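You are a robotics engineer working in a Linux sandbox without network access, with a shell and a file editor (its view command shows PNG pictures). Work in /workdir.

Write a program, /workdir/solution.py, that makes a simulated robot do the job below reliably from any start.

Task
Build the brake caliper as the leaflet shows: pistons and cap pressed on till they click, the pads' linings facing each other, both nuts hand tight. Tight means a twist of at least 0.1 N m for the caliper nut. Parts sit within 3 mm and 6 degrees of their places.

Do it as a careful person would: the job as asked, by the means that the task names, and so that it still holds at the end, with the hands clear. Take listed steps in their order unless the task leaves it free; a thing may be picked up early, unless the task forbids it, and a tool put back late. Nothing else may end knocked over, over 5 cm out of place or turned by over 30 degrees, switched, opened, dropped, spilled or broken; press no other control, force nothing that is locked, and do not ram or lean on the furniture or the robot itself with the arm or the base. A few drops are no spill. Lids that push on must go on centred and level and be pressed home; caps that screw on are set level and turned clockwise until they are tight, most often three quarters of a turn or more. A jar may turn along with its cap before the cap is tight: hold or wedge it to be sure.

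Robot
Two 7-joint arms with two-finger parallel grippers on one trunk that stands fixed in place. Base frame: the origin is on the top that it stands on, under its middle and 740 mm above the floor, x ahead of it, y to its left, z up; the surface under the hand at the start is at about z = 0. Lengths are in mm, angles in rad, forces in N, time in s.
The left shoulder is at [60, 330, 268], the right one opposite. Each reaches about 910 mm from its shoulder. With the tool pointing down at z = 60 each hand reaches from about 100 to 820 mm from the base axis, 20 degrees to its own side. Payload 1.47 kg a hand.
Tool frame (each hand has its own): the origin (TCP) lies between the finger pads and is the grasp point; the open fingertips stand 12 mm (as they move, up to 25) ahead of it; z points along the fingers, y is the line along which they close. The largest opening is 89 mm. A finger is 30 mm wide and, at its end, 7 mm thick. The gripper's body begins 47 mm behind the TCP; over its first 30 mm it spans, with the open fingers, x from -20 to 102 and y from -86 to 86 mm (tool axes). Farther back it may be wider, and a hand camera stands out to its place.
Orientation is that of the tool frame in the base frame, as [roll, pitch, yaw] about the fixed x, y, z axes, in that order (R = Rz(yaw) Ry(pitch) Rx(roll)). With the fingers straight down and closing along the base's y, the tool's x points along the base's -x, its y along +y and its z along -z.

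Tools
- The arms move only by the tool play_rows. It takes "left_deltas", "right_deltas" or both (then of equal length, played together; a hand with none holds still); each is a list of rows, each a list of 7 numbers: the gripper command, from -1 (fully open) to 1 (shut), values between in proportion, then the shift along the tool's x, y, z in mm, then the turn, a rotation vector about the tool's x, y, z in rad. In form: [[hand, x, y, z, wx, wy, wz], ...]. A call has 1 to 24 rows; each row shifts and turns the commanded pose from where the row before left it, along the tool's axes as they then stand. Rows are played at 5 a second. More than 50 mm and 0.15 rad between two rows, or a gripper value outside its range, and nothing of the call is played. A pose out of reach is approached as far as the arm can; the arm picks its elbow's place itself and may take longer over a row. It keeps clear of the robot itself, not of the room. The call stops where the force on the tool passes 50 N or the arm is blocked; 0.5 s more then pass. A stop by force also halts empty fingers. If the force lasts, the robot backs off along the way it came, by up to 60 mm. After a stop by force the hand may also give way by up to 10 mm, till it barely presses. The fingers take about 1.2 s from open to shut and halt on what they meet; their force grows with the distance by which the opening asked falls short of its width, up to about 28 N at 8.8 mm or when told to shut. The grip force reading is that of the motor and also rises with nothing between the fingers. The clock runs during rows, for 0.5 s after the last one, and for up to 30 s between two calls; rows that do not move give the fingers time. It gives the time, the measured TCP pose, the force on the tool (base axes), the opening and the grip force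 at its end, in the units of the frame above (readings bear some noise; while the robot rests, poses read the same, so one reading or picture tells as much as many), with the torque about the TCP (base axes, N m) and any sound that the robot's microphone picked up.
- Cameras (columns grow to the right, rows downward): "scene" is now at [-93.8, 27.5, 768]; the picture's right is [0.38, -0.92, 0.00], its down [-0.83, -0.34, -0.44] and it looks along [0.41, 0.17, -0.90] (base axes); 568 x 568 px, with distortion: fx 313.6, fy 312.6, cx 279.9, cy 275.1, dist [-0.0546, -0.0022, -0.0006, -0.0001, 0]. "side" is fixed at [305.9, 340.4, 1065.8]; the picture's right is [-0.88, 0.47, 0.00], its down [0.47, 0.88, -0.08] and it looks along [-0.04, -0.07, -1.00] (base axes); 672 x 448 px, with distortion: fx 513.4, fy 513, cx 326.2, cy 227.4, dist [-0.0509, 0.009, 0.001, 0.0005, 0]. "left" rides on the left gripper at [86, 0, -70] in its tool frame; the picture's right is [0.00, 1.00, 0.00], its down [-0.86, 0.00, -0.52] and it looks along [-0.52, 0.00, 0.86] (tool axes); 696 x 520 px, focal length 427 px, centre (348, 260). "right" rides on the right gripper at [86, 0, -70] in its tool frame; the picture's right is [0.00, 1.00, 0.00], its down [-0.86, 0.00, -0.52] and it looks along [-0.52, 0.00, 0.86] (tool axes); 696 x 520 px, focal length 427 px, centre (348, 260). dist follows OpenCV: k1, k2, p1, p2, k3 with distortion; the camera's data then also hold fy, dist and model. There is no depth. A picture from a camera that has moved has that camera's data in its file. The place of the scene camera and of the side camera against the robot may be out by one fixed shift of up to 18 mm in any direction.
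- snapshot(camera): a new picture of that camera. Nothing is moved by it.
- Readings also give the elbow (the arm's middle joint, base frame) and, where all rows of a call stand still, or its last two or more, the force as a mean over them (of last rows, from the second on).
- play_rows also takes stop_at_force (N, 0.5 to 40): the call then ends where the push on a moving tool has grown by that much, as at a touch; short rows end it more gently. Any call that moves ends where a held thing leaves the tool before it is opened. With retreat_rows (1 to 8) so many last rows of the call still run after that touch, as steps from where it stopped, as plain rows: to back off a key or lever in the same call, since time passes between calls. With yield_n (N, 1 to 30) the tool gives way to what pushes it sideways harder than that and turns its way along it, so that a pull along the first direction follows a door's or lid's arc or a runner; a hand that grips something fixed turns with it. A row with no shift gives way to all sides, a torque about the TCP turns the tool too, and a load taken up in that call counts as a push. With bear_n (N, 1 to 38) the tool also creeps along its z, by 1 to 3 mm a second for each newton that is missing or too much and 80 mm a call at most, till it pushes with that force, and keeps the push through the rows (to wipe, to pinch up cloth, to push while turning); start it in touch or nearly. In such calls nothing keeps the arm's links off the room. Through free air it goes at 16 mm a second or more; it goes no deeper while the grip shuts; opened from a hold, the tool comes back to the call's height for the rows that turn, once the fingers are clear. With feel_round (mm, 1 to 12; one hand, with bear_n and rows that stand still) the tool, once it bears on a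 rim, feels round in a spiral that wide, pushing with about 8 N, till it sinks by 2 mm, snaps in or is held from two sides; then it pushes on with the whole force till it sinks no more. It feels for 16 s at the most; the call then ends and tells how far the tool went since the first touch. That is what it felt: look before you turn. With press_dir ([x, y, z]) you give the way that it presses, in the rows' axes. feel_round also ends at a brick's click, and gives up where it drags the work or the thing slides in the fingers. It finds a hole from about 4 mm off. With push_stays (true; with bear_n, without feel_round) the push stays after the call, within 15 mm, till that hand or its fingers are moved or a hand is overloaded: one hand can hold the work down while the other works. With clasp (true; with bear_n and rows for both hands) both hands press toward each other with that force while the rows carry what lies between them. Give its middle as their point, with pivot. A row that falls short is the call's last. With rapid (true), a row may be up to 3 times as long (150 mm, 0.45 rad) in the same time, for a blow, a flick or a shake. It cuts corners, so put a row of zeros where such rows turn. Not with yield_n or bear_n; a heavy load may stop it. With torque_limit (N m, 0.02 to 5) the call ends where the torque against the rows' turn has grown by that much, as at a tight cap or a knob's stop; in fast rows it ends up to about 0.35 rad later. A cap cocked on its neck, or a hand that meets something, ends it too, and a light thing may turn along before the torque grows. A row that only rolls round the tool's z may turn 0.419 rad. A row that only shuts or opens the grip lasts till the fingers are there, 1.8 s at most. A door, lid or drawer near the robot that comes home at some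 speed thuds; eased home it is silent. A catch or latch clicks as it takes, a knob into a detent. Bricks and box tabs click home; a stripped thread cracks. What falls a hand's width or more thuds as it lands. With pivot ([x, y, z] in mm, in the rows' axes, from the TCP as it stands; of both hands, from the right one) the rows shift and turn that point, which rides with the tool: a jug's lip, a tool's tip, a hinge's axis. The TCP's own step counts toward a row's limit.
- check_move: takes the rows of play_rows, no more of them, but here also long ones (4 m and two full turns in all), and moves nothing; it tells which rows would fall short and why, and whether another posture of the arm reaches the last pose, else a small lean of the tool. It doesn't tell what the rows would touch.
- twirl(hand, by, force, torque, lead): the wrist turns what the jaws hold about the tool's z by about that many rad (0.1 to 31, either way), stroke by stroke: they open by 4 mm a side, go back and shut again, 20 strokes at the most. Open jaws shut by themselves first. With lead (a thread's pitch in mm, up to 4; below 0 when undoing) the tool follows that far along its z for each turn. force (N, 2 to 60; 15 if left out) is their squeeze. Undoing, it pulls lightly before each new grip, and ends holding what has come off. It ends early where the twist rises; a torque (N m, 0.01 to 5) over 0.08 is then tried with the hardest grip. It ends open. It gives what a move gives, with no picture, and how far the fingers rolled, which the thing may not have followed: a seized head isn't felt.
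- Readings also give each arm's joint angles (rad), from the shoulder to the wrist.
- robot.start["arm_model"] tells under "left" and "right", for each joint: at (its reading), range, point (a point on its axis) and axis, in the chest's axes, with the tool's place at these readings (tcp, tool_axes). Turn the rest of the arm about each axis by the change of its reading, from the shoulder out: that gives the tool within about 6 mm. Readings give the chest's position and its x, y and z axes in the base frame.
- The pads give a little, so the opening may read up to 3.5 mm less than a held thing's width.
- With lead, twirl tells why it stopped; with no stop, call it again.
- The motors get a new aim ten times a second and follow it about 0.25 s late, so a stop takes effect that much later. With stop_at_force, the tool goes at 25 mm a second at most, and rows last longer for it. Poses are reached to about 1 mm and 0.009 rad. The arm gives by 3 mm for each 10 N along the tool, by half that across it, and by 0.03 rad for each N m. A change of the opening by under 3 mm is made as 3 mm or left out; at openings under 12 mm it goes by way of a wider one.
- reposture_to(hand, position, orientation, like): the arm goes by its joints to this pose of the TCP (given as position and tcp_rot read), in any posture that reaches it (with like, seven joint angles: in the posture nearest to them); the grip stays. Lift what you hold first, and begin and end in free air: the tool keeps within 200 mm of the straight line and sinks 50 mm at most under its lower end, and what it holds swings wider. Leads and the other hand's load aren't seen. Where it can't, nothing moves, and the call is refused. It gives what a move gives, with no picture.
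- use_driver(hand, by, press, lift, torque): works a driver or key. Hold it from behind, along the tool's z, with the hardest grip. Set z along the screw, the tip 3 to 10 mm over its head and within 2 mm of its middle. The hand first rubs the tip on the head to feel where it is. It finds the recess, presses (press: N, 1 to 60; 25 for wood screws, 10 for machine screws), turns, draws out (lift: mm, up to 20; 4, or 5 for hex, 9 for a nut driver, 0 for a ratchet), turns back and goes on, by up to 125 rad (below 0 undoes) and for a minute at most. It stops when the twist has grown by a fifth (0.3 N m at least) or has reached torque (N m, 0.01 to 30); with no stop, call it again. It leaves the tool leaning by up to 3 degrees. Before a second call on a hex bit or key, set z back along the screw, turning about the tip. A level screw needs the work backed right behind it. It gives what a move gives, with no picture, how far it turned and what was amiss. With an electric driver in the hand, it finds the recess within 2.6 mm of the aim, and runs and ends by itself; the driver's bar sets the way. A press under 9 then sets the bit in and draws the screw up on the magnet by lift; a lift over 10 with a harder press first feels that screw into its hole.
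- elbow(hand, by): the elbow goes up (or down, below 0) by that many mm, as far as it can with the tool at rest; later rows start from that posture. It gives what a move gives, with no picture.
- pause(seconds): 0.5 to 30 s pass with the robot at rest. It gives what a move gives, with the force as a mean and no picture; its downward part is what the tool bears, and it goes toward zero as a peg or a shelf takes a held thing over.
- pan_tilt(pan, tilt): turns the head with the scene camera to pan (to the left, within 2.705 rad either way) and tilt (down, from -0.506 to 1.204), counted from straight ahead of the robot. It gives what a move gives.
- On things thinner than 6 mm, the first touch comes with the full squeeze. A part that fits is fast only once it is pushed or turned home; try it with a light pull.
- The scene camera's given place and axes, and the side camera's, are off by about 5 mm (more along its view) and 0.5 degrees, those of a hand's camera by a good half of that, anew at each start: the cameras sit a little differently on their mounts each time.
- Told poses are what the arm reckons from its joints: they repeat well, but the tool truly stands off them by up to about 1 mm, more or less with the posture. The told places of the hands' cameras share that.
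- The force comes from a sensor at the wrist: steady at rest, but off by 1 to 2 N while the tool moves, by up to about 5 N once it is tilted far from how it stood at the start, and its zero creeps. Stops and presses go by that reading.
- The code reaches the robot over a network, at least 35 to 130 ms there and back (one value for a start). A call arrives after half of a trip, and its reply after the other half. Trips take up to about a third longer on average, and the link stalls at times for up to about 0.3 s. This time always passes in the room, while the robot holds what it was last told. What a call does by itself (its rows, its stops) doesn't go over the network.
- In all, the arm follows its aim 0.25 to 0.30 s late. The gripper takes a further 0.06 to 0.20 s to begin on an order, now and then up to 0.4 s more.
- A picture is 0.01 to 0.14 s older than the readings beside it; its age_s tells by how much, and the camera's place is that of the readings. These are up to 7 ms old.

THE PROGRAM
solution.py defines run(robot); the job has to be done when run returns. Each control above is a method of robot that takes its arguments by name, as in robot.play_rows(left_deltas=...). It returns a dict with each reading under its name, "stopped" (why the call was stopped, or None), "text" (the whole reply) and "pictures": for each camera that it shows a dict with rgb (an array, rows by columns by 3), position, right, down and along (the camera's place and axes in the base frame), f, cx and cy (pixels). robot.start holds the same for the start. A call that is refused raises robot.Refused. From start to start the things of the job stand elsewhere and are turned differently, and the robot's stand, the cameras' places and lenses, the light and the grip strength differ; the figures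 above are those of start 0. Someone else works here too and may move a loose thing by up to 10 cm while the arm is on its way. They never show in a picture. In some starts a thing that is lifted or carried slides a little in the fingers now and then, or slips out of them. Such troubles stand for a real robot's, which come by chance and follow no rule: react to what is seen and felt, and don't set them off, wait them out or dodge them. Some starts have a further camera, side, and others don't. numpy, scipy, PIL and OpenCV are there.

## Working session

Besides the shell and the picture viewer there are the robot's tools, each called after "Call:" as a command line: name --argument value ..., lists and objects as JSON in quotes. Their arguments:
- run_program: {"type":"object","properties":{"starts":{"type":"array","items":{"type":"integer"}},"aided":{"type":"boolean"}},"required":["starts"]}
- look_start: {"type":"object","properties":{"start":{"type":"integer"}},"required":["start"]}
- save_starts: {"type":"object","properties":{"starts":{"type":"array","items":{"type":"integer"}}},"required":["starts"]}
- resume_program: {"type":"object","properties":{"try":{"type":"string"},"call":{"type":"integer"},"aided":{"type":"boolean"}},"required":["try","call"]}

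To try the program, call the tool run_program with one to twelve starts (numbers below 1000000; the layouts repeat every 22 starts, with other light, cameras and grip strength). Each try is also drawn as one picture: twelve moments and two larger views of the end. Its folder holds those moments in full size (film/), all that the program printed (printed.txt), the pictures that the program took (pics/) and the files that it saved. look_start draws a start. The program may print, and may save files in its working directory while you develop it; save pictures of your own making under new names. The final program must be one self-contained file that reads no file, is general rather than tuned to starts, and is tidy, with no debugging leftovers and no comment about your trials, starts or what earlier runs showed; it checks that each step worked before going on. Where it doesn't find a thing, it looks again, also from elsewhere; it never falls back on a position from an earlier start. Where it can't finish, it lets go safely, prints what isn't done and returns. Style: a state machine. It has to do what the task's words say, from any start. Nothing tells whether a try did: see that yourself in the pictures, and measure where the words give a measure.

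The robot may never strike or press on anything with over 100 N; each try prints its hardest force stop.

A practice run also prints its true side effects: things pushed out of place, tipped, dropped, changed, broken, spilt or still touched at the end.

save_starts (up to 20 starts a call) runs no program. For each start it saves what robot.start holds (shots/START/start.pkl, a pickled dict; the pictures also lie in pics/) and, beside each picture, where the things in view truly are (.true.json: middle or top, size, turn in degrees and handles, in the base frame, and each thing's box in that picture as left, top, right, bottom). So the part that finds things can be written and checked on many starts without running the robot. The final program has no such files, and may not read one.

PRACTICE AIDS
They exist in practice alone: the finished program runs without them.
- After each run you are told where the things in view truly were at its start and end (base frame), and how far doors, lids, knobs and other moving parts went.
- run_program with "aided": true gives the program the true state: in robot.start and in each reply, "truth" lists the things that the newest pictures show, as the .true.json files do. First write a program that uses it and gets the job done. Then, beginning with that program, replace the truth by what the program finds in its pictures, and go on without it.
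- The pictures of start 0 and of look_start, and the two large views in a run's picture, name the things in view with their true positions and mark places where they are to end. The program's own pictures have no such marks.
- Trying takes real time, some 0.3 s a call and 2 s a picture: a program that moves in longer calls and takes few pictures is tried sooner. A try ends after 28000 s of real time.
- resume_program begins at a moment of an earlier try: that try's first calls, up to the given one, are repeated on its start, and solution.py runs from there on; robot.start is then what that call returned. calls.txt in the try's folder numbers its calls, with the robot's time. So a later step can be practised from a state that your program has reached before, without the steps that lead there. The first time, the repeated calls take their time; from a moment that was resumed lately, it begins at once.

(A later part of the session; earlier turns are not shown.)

```bash
cd /workdir; cat > /tmp/a.py <<'E'
import json,pickle,glob,os
for s in range(22):
    d=pickle.load(open(f'shots/{s}/start.pkl','rb'))
    t=json.load(open(f'shots/{s}/pics/000_scene.true.json'))
    print('==',s,'side' in d['pictures'], end=' ')
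    for x in sorted(t['things'],key=lambda x:x['name']):
        n=x['name']
        if n in('orange t-shirt','brake pad','pad pin'): continue
        sh={'bleed nipple cap':'cap','brake caliper leaflet':'leaf','brake piston':'pis','caliper body':'body','caliper nut':'nut','caliper parts board':'pb','outer caliper half':'half','brake pad board':'padb'}.get(n,n)
        print(sh,[int(v) for v in x['centre']],int(x.get('yaw',0)),x.get('tilt'),end=' | ')
    print()
E
python3 /tmp/a.py
mkdir -p v; python3 -c "
import cv2,numpy as np
ims=[cv2.imread(f'shots/{s}/pics/000_side.png') for s in range(1,7)]
print([i.shape for i in ims])
ims=[cv2.resize(i,(672,448)) for i in ims]
cv2.imwrite('v/sides.png',np.vstack([np.hstack(ims[i:i+2]) for i in (0,2,4)]))
ims=[cv2.imread(f'shots/{s}/pics/000_scene.png') for s in range(1,7)]
print([i.shape for i in ims])
cv2.imwrite('v/scenes.png',np.vstack([np.hstack(ims[i:i+3]) for i in (0,3)]))
"
```

```text
== 0 True cap [222, -85, 16] 9 0 | leaf [503, 331, 133] -95 0 | pis [182, 502, 20] -95 0 | pis [177, 439, 20] -95 0 | body [264, 190, 60] 180 0 | nut [168, -97, 15] 120 0 | nut [139, -24, 8] 58 96 | pb [242, -28, 9] -107 0 | half [206, 65, 30] 12 11 | 
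== 1 True cap [203, 11, 16] 91 0 | leaf [503, 342, 133] -91 0 | pis [180, 522, 20] -91 0 | pis [179, 459, 20] -91 0 | body [212, 223, 60] -178 0 | nut [164, 2, 15] 85 0 | nut [224, -62, 15] -141 0 | pb [222, -4, 9] -87 0 | half [323, 61, 24] -82 12 | 
== 2 True cap [188, -9, 16] 85 0 | leaf [472, 314, 133] -100 0 | pis [215, 481, 20] 3 0 | pis [211, 386, 20] -103 0 | body [219, 175, 60] 3 0 | nut [325, -2, 6] -113 0 | nut [213, 60, 15] -139 0 | pb [225, -15, 9] -90 0 | half [144, -98, 27] 138 0 | 
== 3 True cap [144, -263, 16] -13 0 | leaf [493, 97, 133] -91 0 | padb [225, 235, 12] -90 0 | pis [175, 310, 20] -90 0 | pis [175, 247, 20] -90 0 | body [193, 3, 60] -110 0 | nut [275, -245, 15] -55 0 | nut [210, -222, 15] 60 0 | pb [224, -235, 9] -94 0 | half [268, -350, 25] -49 7 | 
== 4 True cap [323, -352, 7] -42 0 | leaf [497, -18, 133] -80 0 | padb [225, 135, 12] -90 0 | pis [175, 210, 20] -90 0 | pis [175, 147, 20] -90 0 | body [166, -104, 60] 55 0 | nut [309, -237, 10] 37 39 | nut [182, -431, 8] 177 93 | pb [215, -320, 9] -87 0 | half [261, -404, 28] -90 8 | 
== 5 True cap [217, -55, 16] -31 0 | leaf [464, 373, 133] -99 0 | pis [175, 510, 20] -90 0 | pis [208, 462, 20] -167 0 | body [191, 202, 60] -77 0 | nut [156, -16, 15] 63 0 | nut [126, -91, 6] -92 0 | pb [225, -15, 9] -90 0 | half [266, 26, 35] -179 17 | 
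== 6 True cap [191, 27, 16] -150 0 | leaf [488, 348, 133] -91 0 | pis [175, 510, 20] -90 0 | pis [175, 447, 20] -90 0 | body [244, 223, 60] -5 0 | nut [137, 2, 15] -54 0 | nut [147, -42, 15] -117 0 | pb [224, -28, 9] -89 0 | half [187, -80, 31] 57 6 | 
== 7 True cap [212, -155, 16] -56 0 | leaf [492, 153, 133] -98 0 | padb [227, 233, 12] -94 0 | pis [182, 311, 20] -94 0 | pis [178, 248, 20] -94 0 | body [209, 5, 60] -98 0 | nut [125, -156, 6] 110 0 | nut [153, -304, 15] 163 0 | half [277, -308, 27] -2 0 | 
== 8 True cap [130, -185, 7] 177 0 | leaf [484, 144, 133] -90 0 | padb [225, 235, 12] -90 0 | pis [175, 310, 20] -90 0 | pis [175, 247, 20] -90 0 | body [260, 29, 60] -4 0 | nut [192, -131, 15] -172 0 | nut [138, -220, 10] 178 40 | half [215, -250, 31] 97 5 | 
== 9 True cap [177, -251, 7] 49 0 | leaf [535, 135, 133] -88 0 | padb [275, 285, 12] -90 0 | pis [225, 360, 20] -90 0 | pis [258, 278, 20] 90 0 | body [212, 12, 60] 175 0 | nut [243, -274, 8] 83 102 | nut [206, -153, 15] 133 0 | pb [285, -165, 9] -89 0 | half [304, -275, 25] 145 8 | 
== 10 True cap [150, -12, 16] -142 0 | leaf [468, 316, 133] -90 0 | pis [175, 510, 20] -90 0 | pis [175, 447, 20] -90 0 | body [146, 178, 60] 3 0 | nut [194, -104, 15] -40 0 | nut [136, -102, 8] -85 96 | pb [229, -6, 9] -82 0 | half [284, 27, 36] 55 0 | 
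== 11 True cap [235, -58, 16] -135 0 | leaf [460, 278, 133] -84 0 | pis [175, 510, 20] -90 0 | pis [175, 447, 20] -90 0 | body [240, 203, 60] -73 0 | nut [144, -119, 10] 141 37 | nut [125, -61, 6] -99 0 | pb [225, -15, 9] -90 0 | half [227, 39, 34] -16 12 | 
== 12 True cap [212, -369, 16] 87 0 | leaf [486, -12, 133] -87 0 | padb [225, 135, 12] -90 0 | pis [175, 210, 20] -90 0 | pis [175, 147, 20] -90 0 | body [191, -88, 60] -89 0 | nut [156, -221, 15] -51 0 | nut [133, -254, 8] 0 102 | pb [233, -312, 9] -95 0 | half [289, -364, 34] 83 8 | 
== 13 True cap [204, -270, 16] -122 0 | leaf [556, 43, 133] -92 0 | padb [279, 181, 12] -90 0 | pis [229, 256, 20] -90 0 | pis [264, 206, 20] 78 0 | body [213, -36, 60] -87 0 | nut [252, -213, 15] 127 0 | nut [259, -285, 15] 115 0 | pb [271, -278, 9] -87 0 | half [286, -331, 33] 178 11 | 
== 14 True cap [412, -197, 16] 72 0 | leaf [555, 216, 133] -91 0 | padb [325, 335, 12] -90 0 | pis [275, 410, 20] -90 0 | pis [275, 347, 20] -90 0 | body [314, 103, 60] -12 0 | nut [321, -220, 10] -88 35 | nut [274, -29, 15] 147 0 | pb [325, -116, 9] -91 0 | half [237, -196, 27] 143 0 | 
== 15 True cap [186, 21, 16] -131 0 | leaf [508, 287, 133] -90 0 | pis [177, 498, 20] -91 0 | pis [176, 436, 20] -91 0 | body [255, 225, 60] -180 0 | nut [186, -117, 6] 102 0 | nut [131, -119, 6] -74 0 | pb [215, 32, 9] -103 0 | half [254, 23, 36] -103 0 | 
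== 16 True cap [201, -63, 16] 111 0 | leaf [463, 349, 133] -88 0 | padb [225, 435, 12] -90 0 | pis [175, 510, 20] -90 0 | pis [175, 447, 20] -90 0 | body [232, 203, 60] -48 0 | nut [332, 6, 8] 80 100 | nut [143, -95, 15] -40 0 | pb [225, -15, 9] -90 0 | half [225, 47, 32] 172 11 | 
== 17 True cap [235, -225, 16] -20 0 | leaf [539, 109, 133] -83 0 | padb [275, 185, 12] -90 0 | pis [225, 260, 20] -90 0 | pis [225, 197, 20] -90 0 | body [201, -48, 60] 101 0 | nut [210, -160, 8] 97 102 | nut [261, -353, 15] 108 0 | half [337, -257, 33] -172 13 | 
== 18 True cap [133, -205, 16] 98 0 | leaf [485, 114, 133] -78 0 | padb [225, 235, 12] -90 0 | pis [175, 310, 20] -90 0 | pis [175, 247, 20] -90 0 | body [222, 13, 60] -170 0 | nut [168, -303, 15] 58 0 | nut [117, -174, 8] 72 93 | half [276, -261, 33] 158 9 | 
== 19 True cap [219, -264, 16] -2 0 | leaf [522, 191, 133] -94 0 | padb [277, 296, 12] -89 0 | pis [225, 370, 20] -89 0 | pis [266, 202, 20] -92 0 | body [268, 41, 60] 37 0 | nut [241, -205, 15] -44 0 | nut [210, -144, 15] -98 0 | pb [288, -186, 9] -95 0 | half [341, -285, 28] -112 8 | 
== 20 True cap [161, -178, 16] -41 0 | leaf [483, 75, 133] -87 0 | padb [225, 235, 12] -90 0 | pis [175, 310, 20] -90 0 | pis [144, 228, 20] 24 0 | body [176, 15, 60] -86 0 | nut [153, -226, 15] 2 0 | nut [179, -135, 15] -18 0 | pb [239, -232, 9] -99 0 | half [259, -280, 34] -155 9 | 
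== 21 True cap [159, -118, 7] 113 0 | leaf [464, 357, 133] -81 0 | pis [175, 510, 20] -90 0 | pis [175, 447, 20] -90 0 | body [183, 203, 60] 95 0 | nut [136, 45, 15] 44 0 | nut [214, -59, 15] 76 0 | pb [225, -15, 9] -90 0 | half [264, 54, 27] -10 0 | 
[(448, 672, 3), (448, 672, 3), (448, 672, 3), (448, 672, 3), (448, 672, 3), (448, 672, 3)]
[(568, 568, 3), (568, 568, 3), (568, 568, 3), (568, 568, 3), (568, 568, 3), (568, 568, 3)]
```

View /workdir/v/sides.png

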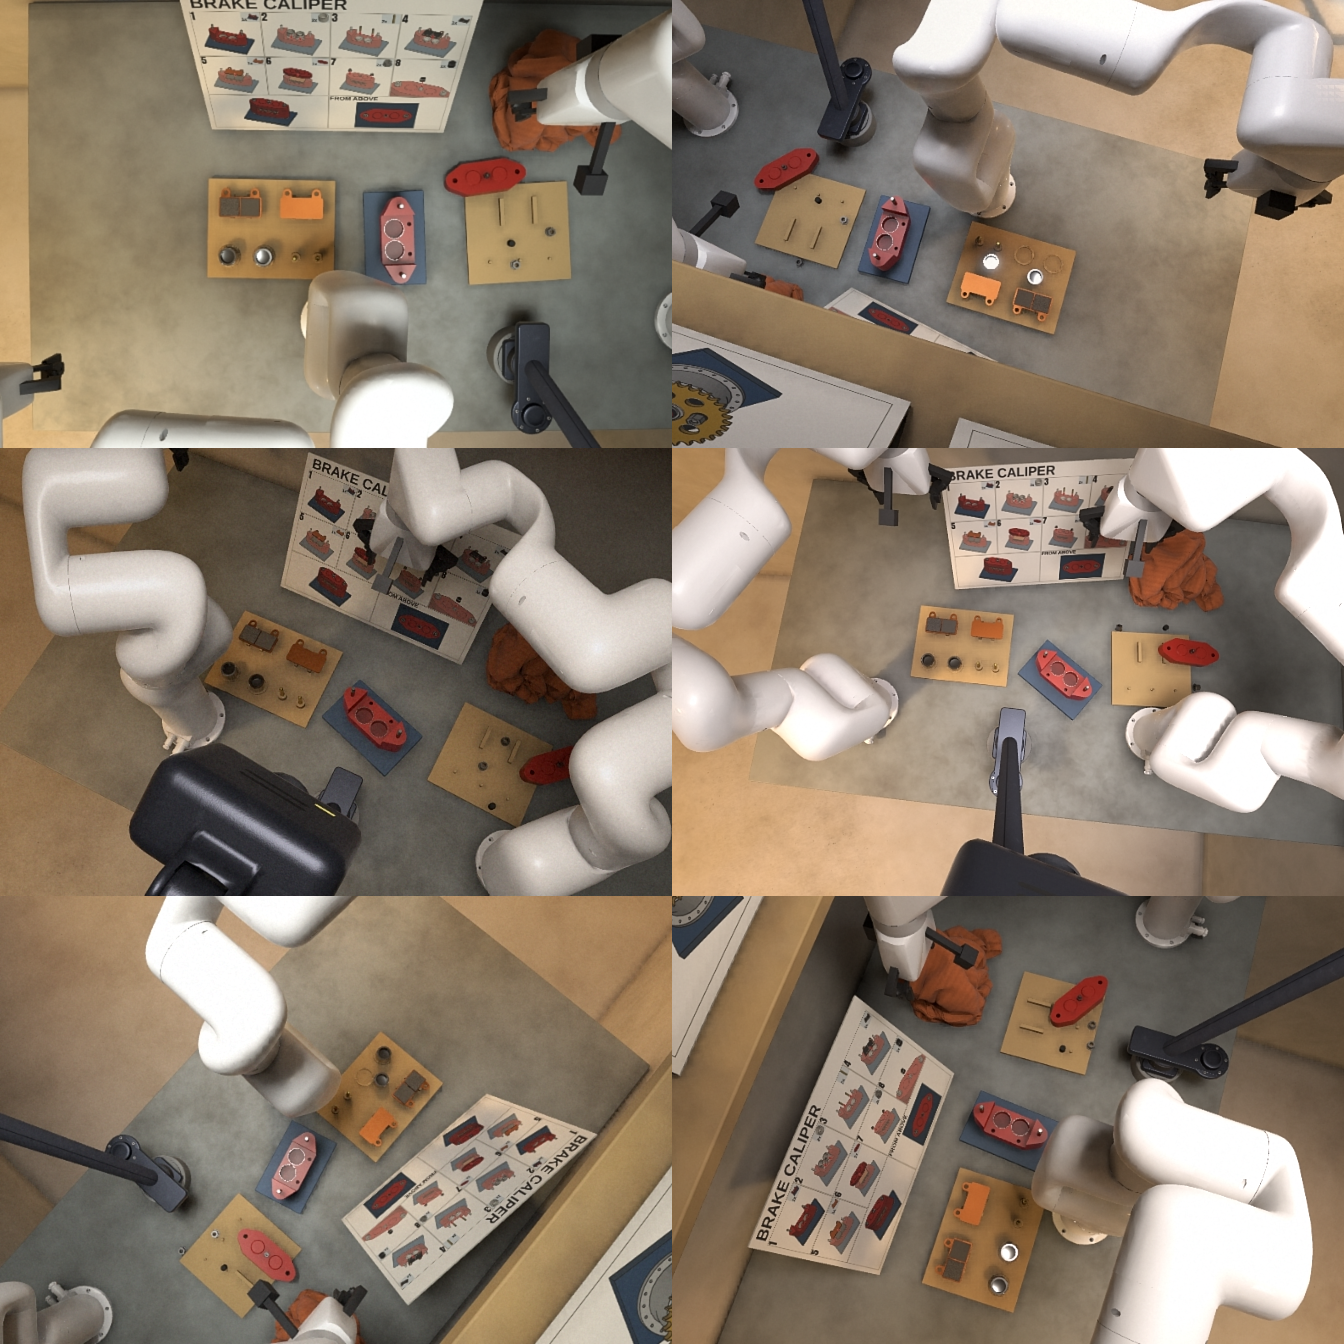

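View /workdir/v/scenes.png

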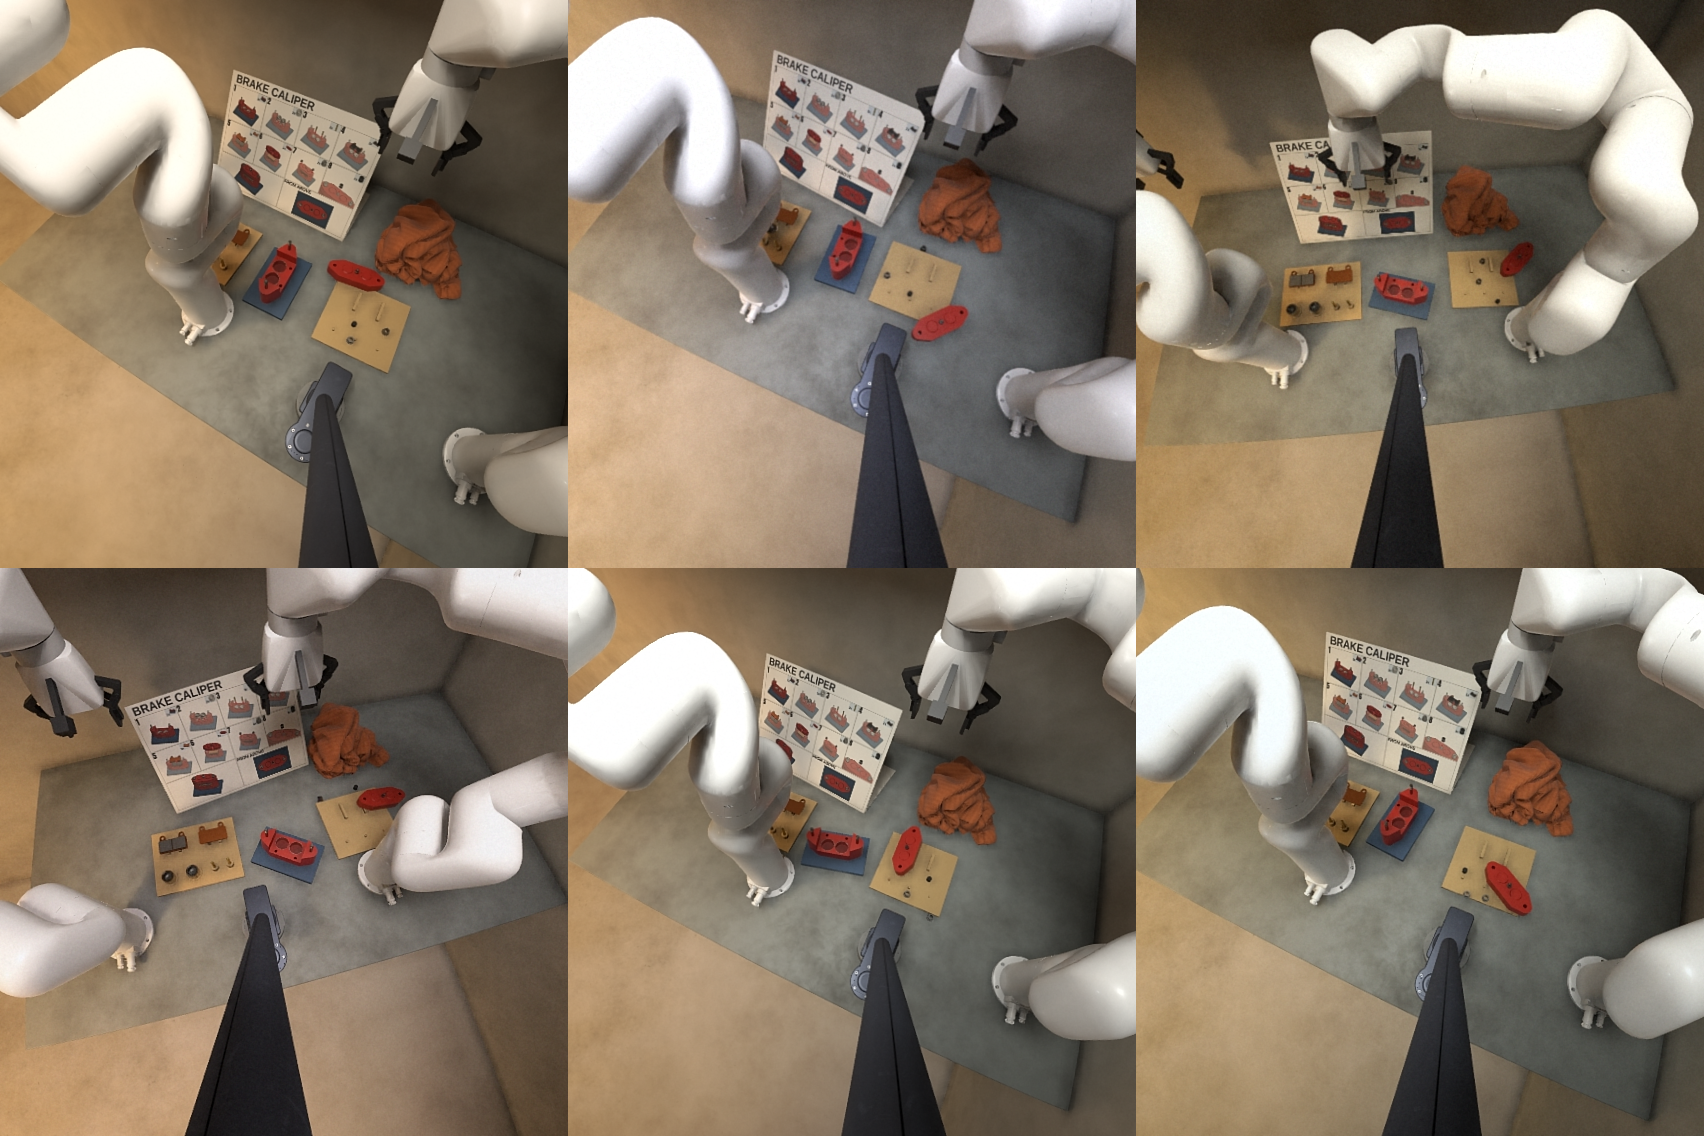

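```bash
cd /workdir; mkdir -p dev; cat > dev/lib0.py <<'E'
import numpy as np, cv2, pickle, json, time
from scipy.spatial.transform import Rotation as Rot
def Rz(a): return Rot.from_euler('z',a).as_matrix()
def Ry(a): return Rot.from_euler('y',a).as_matrix()
def Rx(a): return Rot.from_euler('x',a).as_matrix()
DOWN=np.diag([-1.,1,-1])
CAM=np.array([86.,0,-70])
class Arm:
    def __init__(s,robot,name):
        s.r=robot; s.n=name; s.g=-1.; s.upd(robot.start); s.sync()
    def upd(s,o):
        s.o=o; n=s.n
        s.p=np.array(o[n+'_position'],float); s.R=Rot.from_euler('xyz',o[n+'_tcp_rot']).as_matrix()
        s.f=np.array(o[n+'_force']); s.gap=o[n+'_finger_gap']; s.q=np.array(o[n+'_joint angles'])
        return o
    def sync(s): s.cp=s.p.copy(); s.cR=s.R.copy()
    def rows(s,p,R,step=45,astep=0.14):
        p=np.array(p,float)
        rv=Rot.from_matrix(s.cR.T@R).as_rotvec()
        n=int(max(1,np.ceil(np.linalg.norm(p-s.cp)/step),np.ceil(np.linalg.norm(rv)/astep)))
        out=[];Rc=s.cR
        for i in range(n):
            out.append([s.g,*(Rc.T@(p-s.cp)/n),*(rv/n)]); Rc=Rc@Rot.from_rotvec(rv/n).as_matrix()
        return [[float(v) for v in r] for r in out]
    def play(s,rows,**k):
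        return s.upd(s.r.play_rows(**{s.n+'_deltas':rows},**k))
    def go(s,p,R=None,step=45,astep=.14,hold=0,**k):
        R=s.cR if R is None else R
        rows=s.rows(p,R,step,astep)+[[s.g,0,0,0,0,0,0]]*hold
        for i in range(0,len(rows),24):
            o=s.play(rows[i:i+24],**k)
            if o['stopped']: print('STOP',o['stopped']); s.sync(); return o
        s.cp=np.array(p,float); s.cR=R
        return o
    def grip(s,g,n=1):
        s.g=g; return s.play([[g,0,0,0,0,0,0]]*n)
    def cam(s,c,R):
        return s.go(np.array(c)-R@CAM,R)
    def snap(s):
        return s.r.snapshot(camera=s.n)
E
cat dev/lib0.py > solution.py; cat >> solution.py <<'E'
def run(robot):
    R=Arm(robot,'right'); L=Arm(robot,'left')
    print([m for m in dir(robot) if not m.startswith('_')])
    o=R.go([330,60,330])
    print(o['text']); print(o.keys(), list(o.get('pictures',{})))
    for y in (200,100,0):
        for (x,z,a) in ((290,330,-0.35),(270,230,-0.35)):
            o=R.cam([x,y,z],Ry(a)@DOWN); print(R.p,R.cp)
            o=R.snap()
    print(o['text'],o.keys())
    print(o.get('truth'))
    R.go([300,0,300],DOWN)
    R.cam([120,3,260],DOWN); R.snap()
    R.cam([193,3,260],Ry(0.5)@DOWN); R.snap()
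    R.go([300,0,300],DOWN)
    R.cam([240,-260,330],Ry(0.3)@DOWN); R.snap()
    L.go([330,350,310]); L.cam([160,235,260],DOWN); L.snap()
E
```

```text
(no output)
```

Call:
run_program --starts '[3]' --aided true

```text
start 3: the program ran to its end; ended at 24 s after 24 calls; force stops 0; side effects: none; picture: runs/003_start3/film.png
truly, at the start (base frame, mm): caliper body middle [193.0, 3.0, 60.0], turned -110.0 degrees; pad pin middle [175.0, 190.0, 32.0], turned -90.0 degrees; brake pad middle [271.0, 290.0, 23.0], turned -90.0 degrees; pad pin middle [175.0, 150.0, 32.0], turned -90.0 degrees; brake pad middle [271.0, 180.0, 23.0], turned 90.0 degrees; outer caliper half middle [268.0, -350.0, 25.0], turned -49.0 degrees; brake piston middle [175.0, 310.0, 20.0], turned -90.0 degrees; caliper nut middle [275.0, -245.0, 15.0], turned -55.0 degrees; brake piston middle [175.0, 247.0, 20.0], turned -90.0 degrees; caliper nut middle [210.0, -222.0, 15.0], turned 60.0 degrees; bleed nipple cap middle [144.0, -263.0, 16.0], turned -13.0 degrees; brake caliper leaflet middle [493.0, 97.0, 133.0], turned -91.0 degrees; brake pad board middle [225.0, 235.0, 12.0], turned -90.0 degrees; orange t-shirt middle [467.0, -248.0, 44.0], its own corners (two of the hem, then the upper outer ends) [[373.0, -256.0, 4.0], [477.0, -229.0, 2.0], [386.0, -377.0, 12.0], [398.0, -188.0, 1.0]], the middle of its top edge [577.0, -280.0, 5.0], 12% lying open; caliper parts board middle [224.0, -235.0, 9.0], turned -94.0 degrees
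truly, at the end (base frame, mm): caliper body middle [193.0, 3.0, 60.0], turned -110.0 degrees; pad pin middle [175.0, 190.0, 32.0], turned -90.0 degrees; brake pad middle [271.0, 290.0, 23.0], turned -90.0 degrees; pad pin middle [175.0, 150.0, 32.0], turned -90.0 degrees; brake pad middle [271.0, 180.0, 23.0], turned 90.0 degrees; outer caliper half middle [268.0, -350.0, 25.0], turned -49.0 degrees; brake piston middle [175.0, 310.0, 20.0], turned -90.0 degrees; caliper nut middle [275.0, -245.0, 15.0], turned -55.0 degrees; brake piston middle [175.0, 247.0, 20.0], turned -90.0 degrees; caliper nut middle [210.0, -222.0, 15.0], turned 60.0 degrees; bleed nipple cap middle [144.0, -263.0, 16.0], turned -13.0 degrees; brake pad board middle [225.0, 235.0, 12.0], turned -90.0 degrees; caliper parts board middle [224.0, -235.0, 9.0], turned -94.0 degrees; orange t-shirt middle [467.0, -248.0, 44.0], its own corners (two of the hem, then the upper outer ends) [[373.0, -256.0, 4.0], [477.0, -229.0, 2.0], [386.0, -377.0, 12.0], [398.0, -188.0, 1.0]], the middle of its top edge [577.0, -280.0, 5.0], 12% lying open; brake caliper leaflet middle [493.0, 97.0, 133.0], turned -91.0 degrees
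      193.73312154]
[394.6   1.  293.9] [394.78889983   0.         293.73312154]
[374.7   1.  194.8] [374.78889983   0.         193.73312154]
taken dict_keys(['stopped', 'text', 'taken', 'truth', 'pictures'])
[{'name': 'caliper body', 'centre': [193.0, 3.0, 60.0], 'size': [170.0, 110.0, 120.0], 'yaw': -110.0, 'tilt': 0, 'foot_top_z': [0.0, 120.0]}, {'name': 'pad pin', 'centre': [175.0, 190.0, 32.0], 'size': [7.0, 7.0, 45.0], 'yaw': -90.0, 'tilt': 0, 'foot_top_z': [9.0, 54.0]}, {'name': 'brake pad', 'centre': [271.0, 290.0, 23.0], 'size': [76.0, 52.0, 9.0], 'yaw': -90.0, 'tilt': 0, 'foot_top_z': [18.0, 27.0]}, {'name': 'pad pin', 'centre': [175.0, 150.0, 32.0], 'size': [7.0, 7.0, 45.0], 'yaw': -90.0, 'tilt': 0, 'foot_top_z': [9.0, 54.0]}, {'name': 'brake pad', 'centre': [271.0, 180.0, 23.0], 'size': [76.0, 52.0, 9.0], 'yaw': 90.0, 'tilt': 180, 'foot_top_z': [18.0, 27.0]}, {'name': 'outer caliper half', 'centre': [268.0, -350.0, 25.0], 'size': [146.0, 56.0, 36.0], 'yaw': -49.0, 'tilt': 7, 'foot_top_z': [-2.0, 52.0]}, {'name': 'brake piston', 'centre': [175.0, 310.0, 20.0], 'size': [32.0, 32.0, 22.0], 'yaw': -90.0, 'tilt': 0, 'foot_top_z': [9.0, 31.0]}, {'name': 'caliper nut', 'centre': [275.0, -245.0, 15.0], 'size': [17.0, 17.0, 12.0], 'yaw': -55.0, 'tilt': 0, 'foot_top_z': [9.0, 21.0]}, {'name': 'brake piston', 'centre': [175.0, 247.0, 20.0], 'size': [32.0, 32.0, 22.0], 'yaw': -90.0, 'tilt': 0, 'foot_top_z': [9.0, 31.0]}, {'name': 'caliper nut', 'centre': [210.0, -222.0, 15.0], 'size': [17.0, 17.0, 12.0], 'yaw': 60.0, 'tilt': 0, 'foot_top_z': [9.0, 21.0]}, {'name': 'bleed nipple cap', 'centre': [144.0, -263.0, 16.0], 'size': [12.0, 12.0, 13.0], 'yaw': -13.0, 'tilt': 0, 'foot_top_z': [9.0, 22.0]}, {'name': 'brake caliper leaflet', 'centre': [493.0, 97.0, 133.0], 'size': [420.0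, 193.0, 265.0], 'yaw': -91.0, 'tilt': 0, 'foot_top_z': [0.0, 265.0]}, {'name': 'orange t-shirt', 'centre': [467.0, -248.0, 44.0], 'corners': [[551.0, -349.0, 2.0], [530.0, -172.0, 61.0], [376.0, -177.0, 3.0], [402.0, -395.0, 7.0]], 'top_z': 144.0, 'own_corners': [[373.0, -256.0, 4.0], [477.0, -229.0, 2.0], [386.0, -377.0, 12.0], [398.0, -188.0, 1.0]], 'lies_open': 0.12, 'neck': [577.0, -280.0, 5.0]}, {'name': 'brake pad board', 'centre': [225.0, 235.0, 12.0], 'size': [230.0, 180.0, 23.0], 'yaw': -90.0, 'tilt': 0, 'foot_top_z': [0.0, 23.0]}, {'name': 'caliper parts board', 'centre': [224.0, -235.0, 9.0], 'size': [190.0, 180.0, 18.0], 'yaw': -94.0, 'tilt': 0, 'foot_top_z': [0.0, 18.0]}]
```

```bash
cd /workdir; ls runs runs/003_start3 runs/003_start3/pics; head -50 runs/003_start3/printed.txt | cut -c1-400; cat runs/003_start3/calls.txt | cut -c1-200
```

```text
runs:
003_start3

runs/003_start3:
calls.txt
film
film.png
pics
printed.txt
solution.py

runs/003_start3/pics:
000_left.json
000_left.png
000_right.json
000_right.png
000_scene.json
000_scene.png
000_side.json
000_side.png
003_right.json
003_right.png
005_right.json
005_right.png
008_right.json
008_right.png
010_right.json
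010_right.png
012_right.json
012_right.png
015_right.json
015_right.png
018_right.json
018_right.png
020_right.json
020_right.png
024_right.json
024_right.png
028_left.json
028_left.png
['Refused', 'start']
time_s: 1.1
left_position: [405.3, 527.7, 310.5]
left_tcp_rot: [3.141, 0.002, 3.138]
left_force: [-0.1, 0.0, 0.0]
left_moment: [0.0, -0.01, 0.0]
left_finger_gap: 88.8
left_grip_force: 0.0
left_joint angles: [-1.208, -0.342, 0.585, 2.086, 0.192, 1.346, 2.445]
left_elbow: [67.0, 266.0, 558.9]
right_position: [329.5, 60.3, 329.6]
right_tcp_rot: [3.14, 0.002, 3.141]
right_force: [0.2, 0.1, -0.4]
right_moment: [-0.02, 0.04, -0.01]
right_finger_gap: 88.8
right_grip_force: 0.0
right_joint angles: [0.834, -0.019, 0.131, 1.772, 0.002, 1.388, -2.176]
right_elbow: [85.9, -291.0, 562.0]
right joints allow a turn about the tool's z of: [5.236, -0.873]
chest position: [-0.0, -0.1, 268.1]
chest axes: [[1.0, 0.0, 0.0], [0.0, 1.0, 0.0], [0.0, 0.0, 1.0]]
head pan, tilt: [-0.098, 1.154]
dict_keys(['stopped', 'text', 'time_s', 'left_position', 'left_tcp_rot', 'left_force', 'left_moment', 'left_finger_gap', 'left_grip_force', 'left_joint angles', 'left_elbow', 'right_position', 'right_tcp_rot', 'right_force', 'right_moment', 'right_finger_gap', 'right_grip_force', 'right_joint angles', 'right_elbow', "right joints allow a turn about the tool's z of", 'chest position', 'chest axes',
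[394.6 200.3 293.8] [394.78889983 200.         293.73312154]
[374.4 200.  193.5] [374.78889983 200.         193.73312154]
[394.7  99.9 294.6] [394.78889983 100.         293.73312154]
[374.5 100.6 194.3] [374.78889983 100.         193.73312154]
[394.6   1.  293.9] [394.78889983   0.         293.73312154]
[374.7   1.  194.8] [374.78889983   0.         193.73312154]
taken dict_keys(['stopped', 'text', 'taken', 'truth', 'pictures'])
[{'name': 'caliper body', 'centre': [193.0, 3.0, 60.0], 'size': [170.0, 110.0, 120.0], 'yaw': -110.0, 'tilt': 0, 'foot_top_z': [0.0, 120.0]}, {'name': 'pad pin', 'centre': [175.0, 190.0, 32.0], 'size': [7.0, 7.0, 45.0], 'yaw': -90.0, 'tilt': 0, 'foot_top_z': [9.0, 54.0]}, {'name': 'brake pad', 'centre': [271.0, 290.0, 23.0], 'size': [76.0, 52.0, 9.0], 'yaw': -90.0, 'tilt': 0, 'foot_top_z': [18.0, 
1 1.1 s play_rows
2 2.5 s play_rows
3 2.5 s snapshot
4 3.7 s play_rows
5 3.7 s snapshot
6 5.3 s play_rows
7 5.3 s snapshot
8 6.5 s play_rows
9 6.6 s snapshot
10 8.8 s play_rows
11 8.8 s snapshot
12 10.8 s play_rows
13 10.8 s snapshot
14 12.0 s play_rows
15 13.4 s play_rows
16 13.5 s snapshot
17 15.7 s play_rows
18 15.7 s snapshot
19 17.9 s play_rows
20 19.8 s play_rows
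21 19.9 s snapshot
22 21.7 s play_rows
23 23.8 s play_rows
24 23.8 s snapshot
```

```bash
cd /workdir; python3 -c "
import cv2,numpy as np
ims=[cv2.imread(f'runs/003_start3/pics/{s:03d}_right.png')[::-1,::-1] for s in (3,8,12,5,10,15)]
cv2.imwrite('v/a.png',np.vstack([np.hstack(ims[i:i+3]) for i in (0,3)]))
ims=[cv2.imread(f'runs/003_start3/pics/{s}.png')[::-1,::-1] for s in ('018_right','020_right','024_right','028_left')]
cv2.imwrite('v/b.png',np.vstack([np.hstack(ims[i:i+2]) for i in (0,2)]))
"
```

```text
(no output)
```

View /workdir/v/a.png

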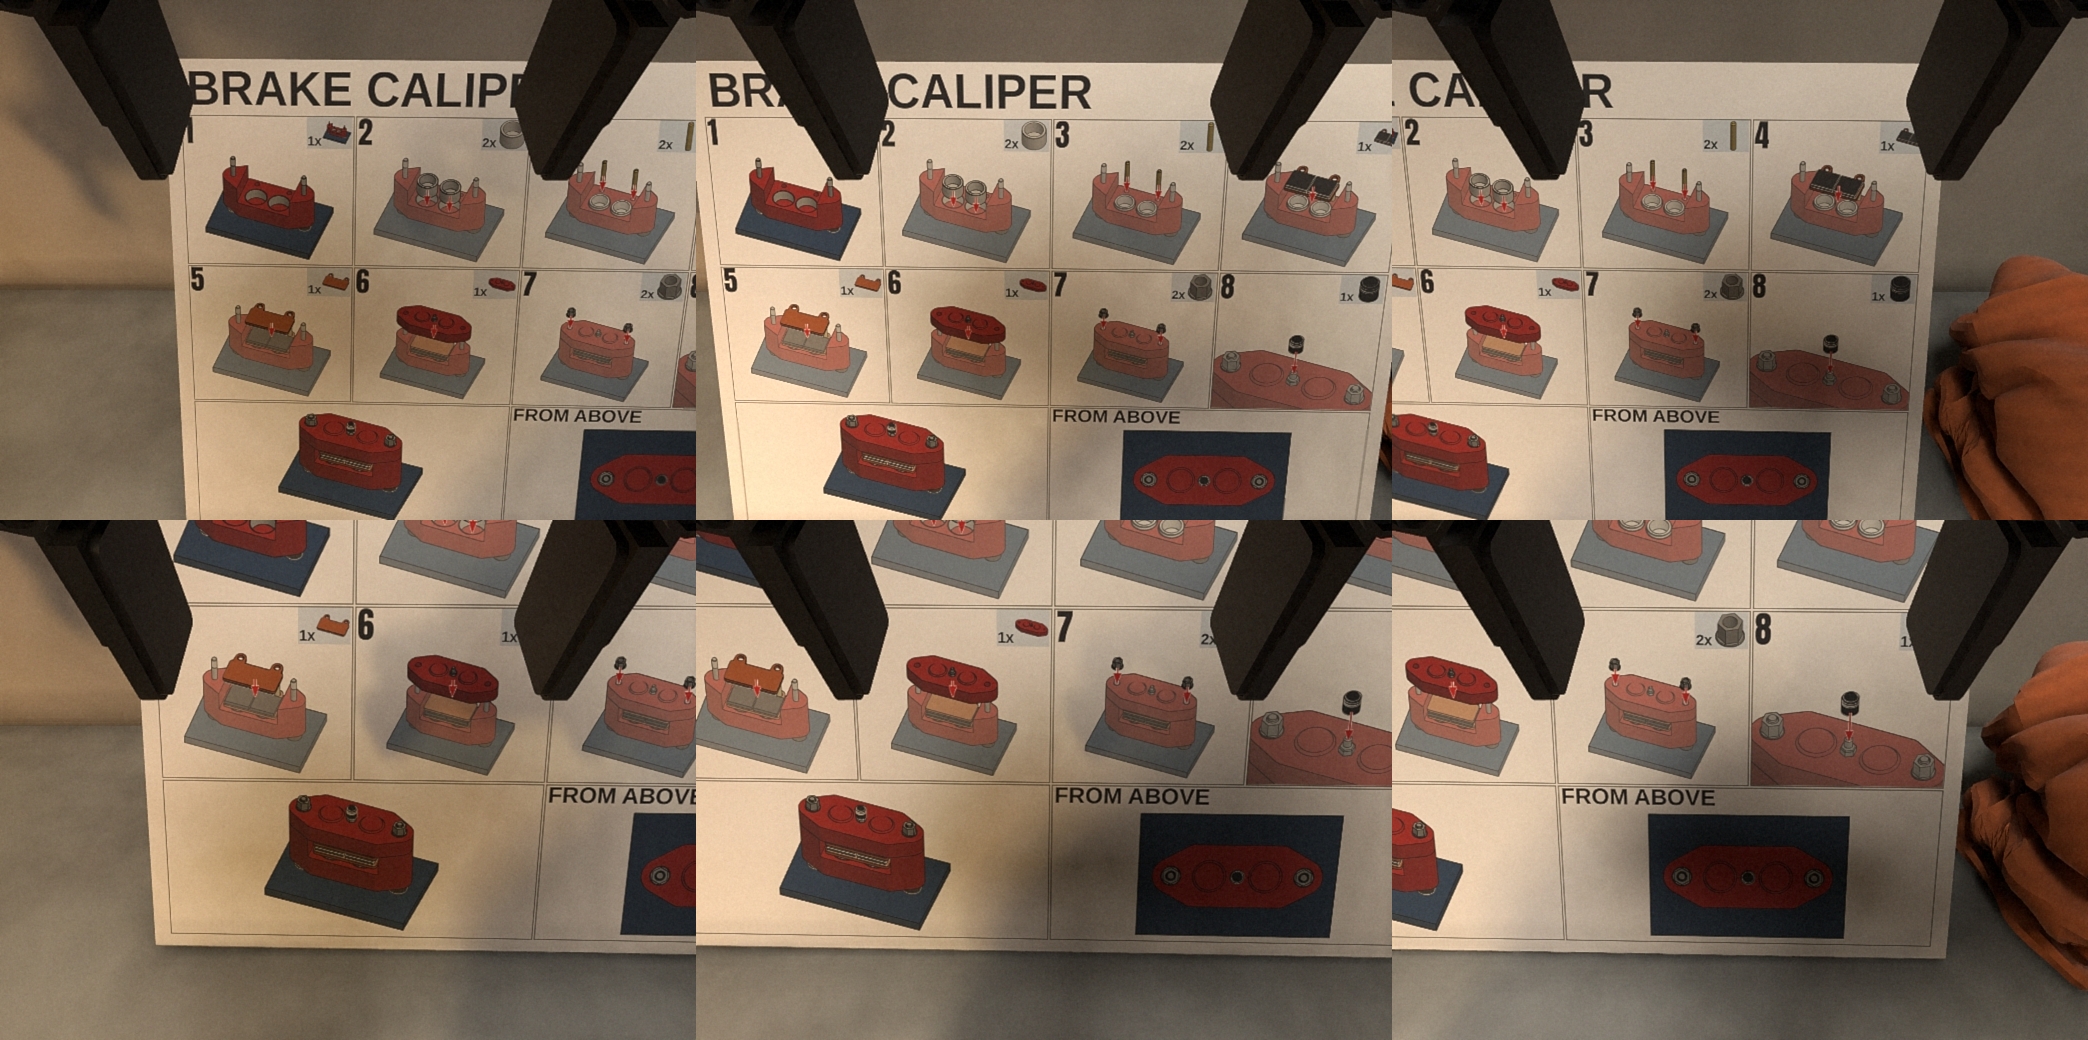

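View /workdir/v/b.png

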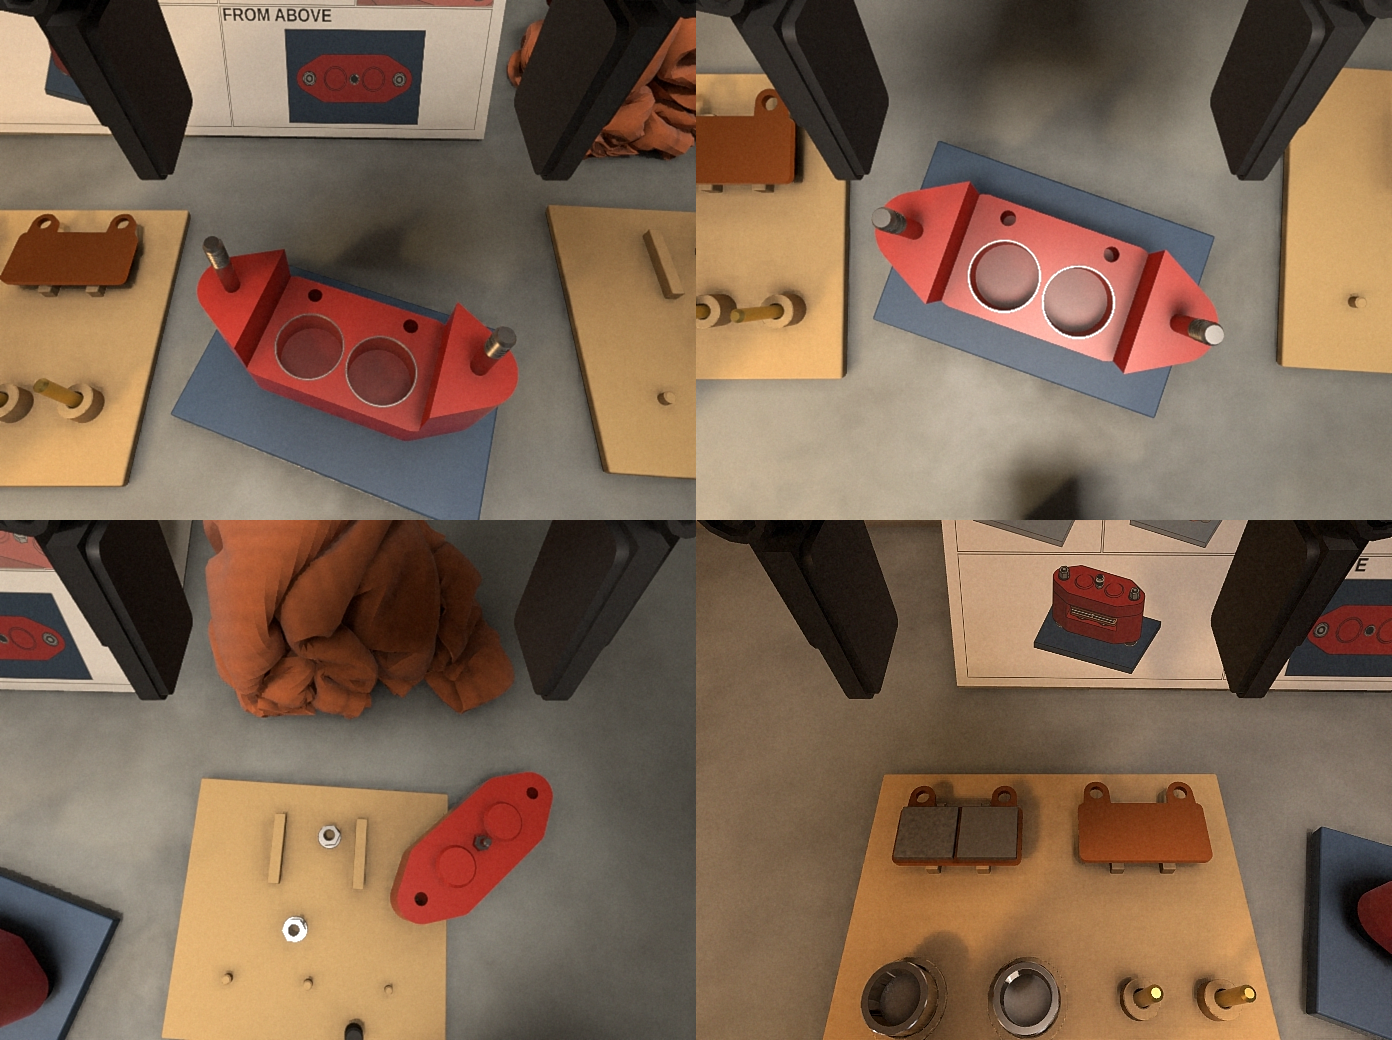

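```bash
cd /workdir; python3 -c "
import cv2,numpy as np
a=cv2.imread(f'runs/003_start3/pics/008_right.png')[::-1,::-1][110:410,0:696]
a=cv2.resize(a,None,fx=2.8,fy=2.8,interpolation=cv2.INTER_CUBIC)
cv2.imwrite('v/a.png',np.clip(a*1.4,0,255))
"
cat dev/lib0.py > solution.py; cat >> solution.py <<'E'
def look(A,t,d,yaw,pitch):
    R=Rz(yaw)@Ry(pitch)@DOWN
    al=R@np.array([-.519,0,.855])
    c=np.array(t)-al*d
    A.cam(c,R); A.r.pause(seconds=0.5); A.snap(); print(A.n,t,d,yaw,pitch,A.p,A.cp,A.q)
def run(robot):
    R=Arm(robot,'right'); L=Arm(robot,'left')
    R.go([300,0,300],DOWN)
    for yaw in (0,0.6,-0.8,-1.6,-2.4,-3.1):
        look(R,[193,3,85],190,yaw,0.1)
    look(R,[193,3,85],190,-1.9,0.5)
    look(R,[193,3,85],200,-0.35,-0.4)
    R.go([300,-200,250],DOWN)
    for yaw in (0,0.7,1.5,-0.8):
        look(R,[268,-350,35],190,yaw,0.1)
    for yaw,p in ((0,0),(1,0),(1.5,.5),(2,0),(2.5,-.5)):
        look(R,[275,-245,15],150,yaw,p)
    R.go([300,-200,250],R.cR)
    for yaw,p in ((2.5,0),(3.1,-0.4)):
        look(R,[144,-263,15],170,yaw,p)
    R.go([300,-200,250],R.cR)
    L.go([330,350,310])
    for yaw in (0,-0.8,-1.6):
        look(L,[271,235,25],200,yaw,0.1)
    look(L,[271,290,25],160,-1.57,-0.5)
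    look(L,[271,180,25],160,-1.57,-0.5)
    for yaw,p in ((-1.6,0),(-2.4,0),(-3,-0.3)):
        look(L,[175,200,25],190,yaw,p)
E
```

```text
[ WARN:0@0.121] global loadsave.cpp:1063 imwrite_ Unsupported depth image for selected encoder is fallbacked to CV_8U.
```

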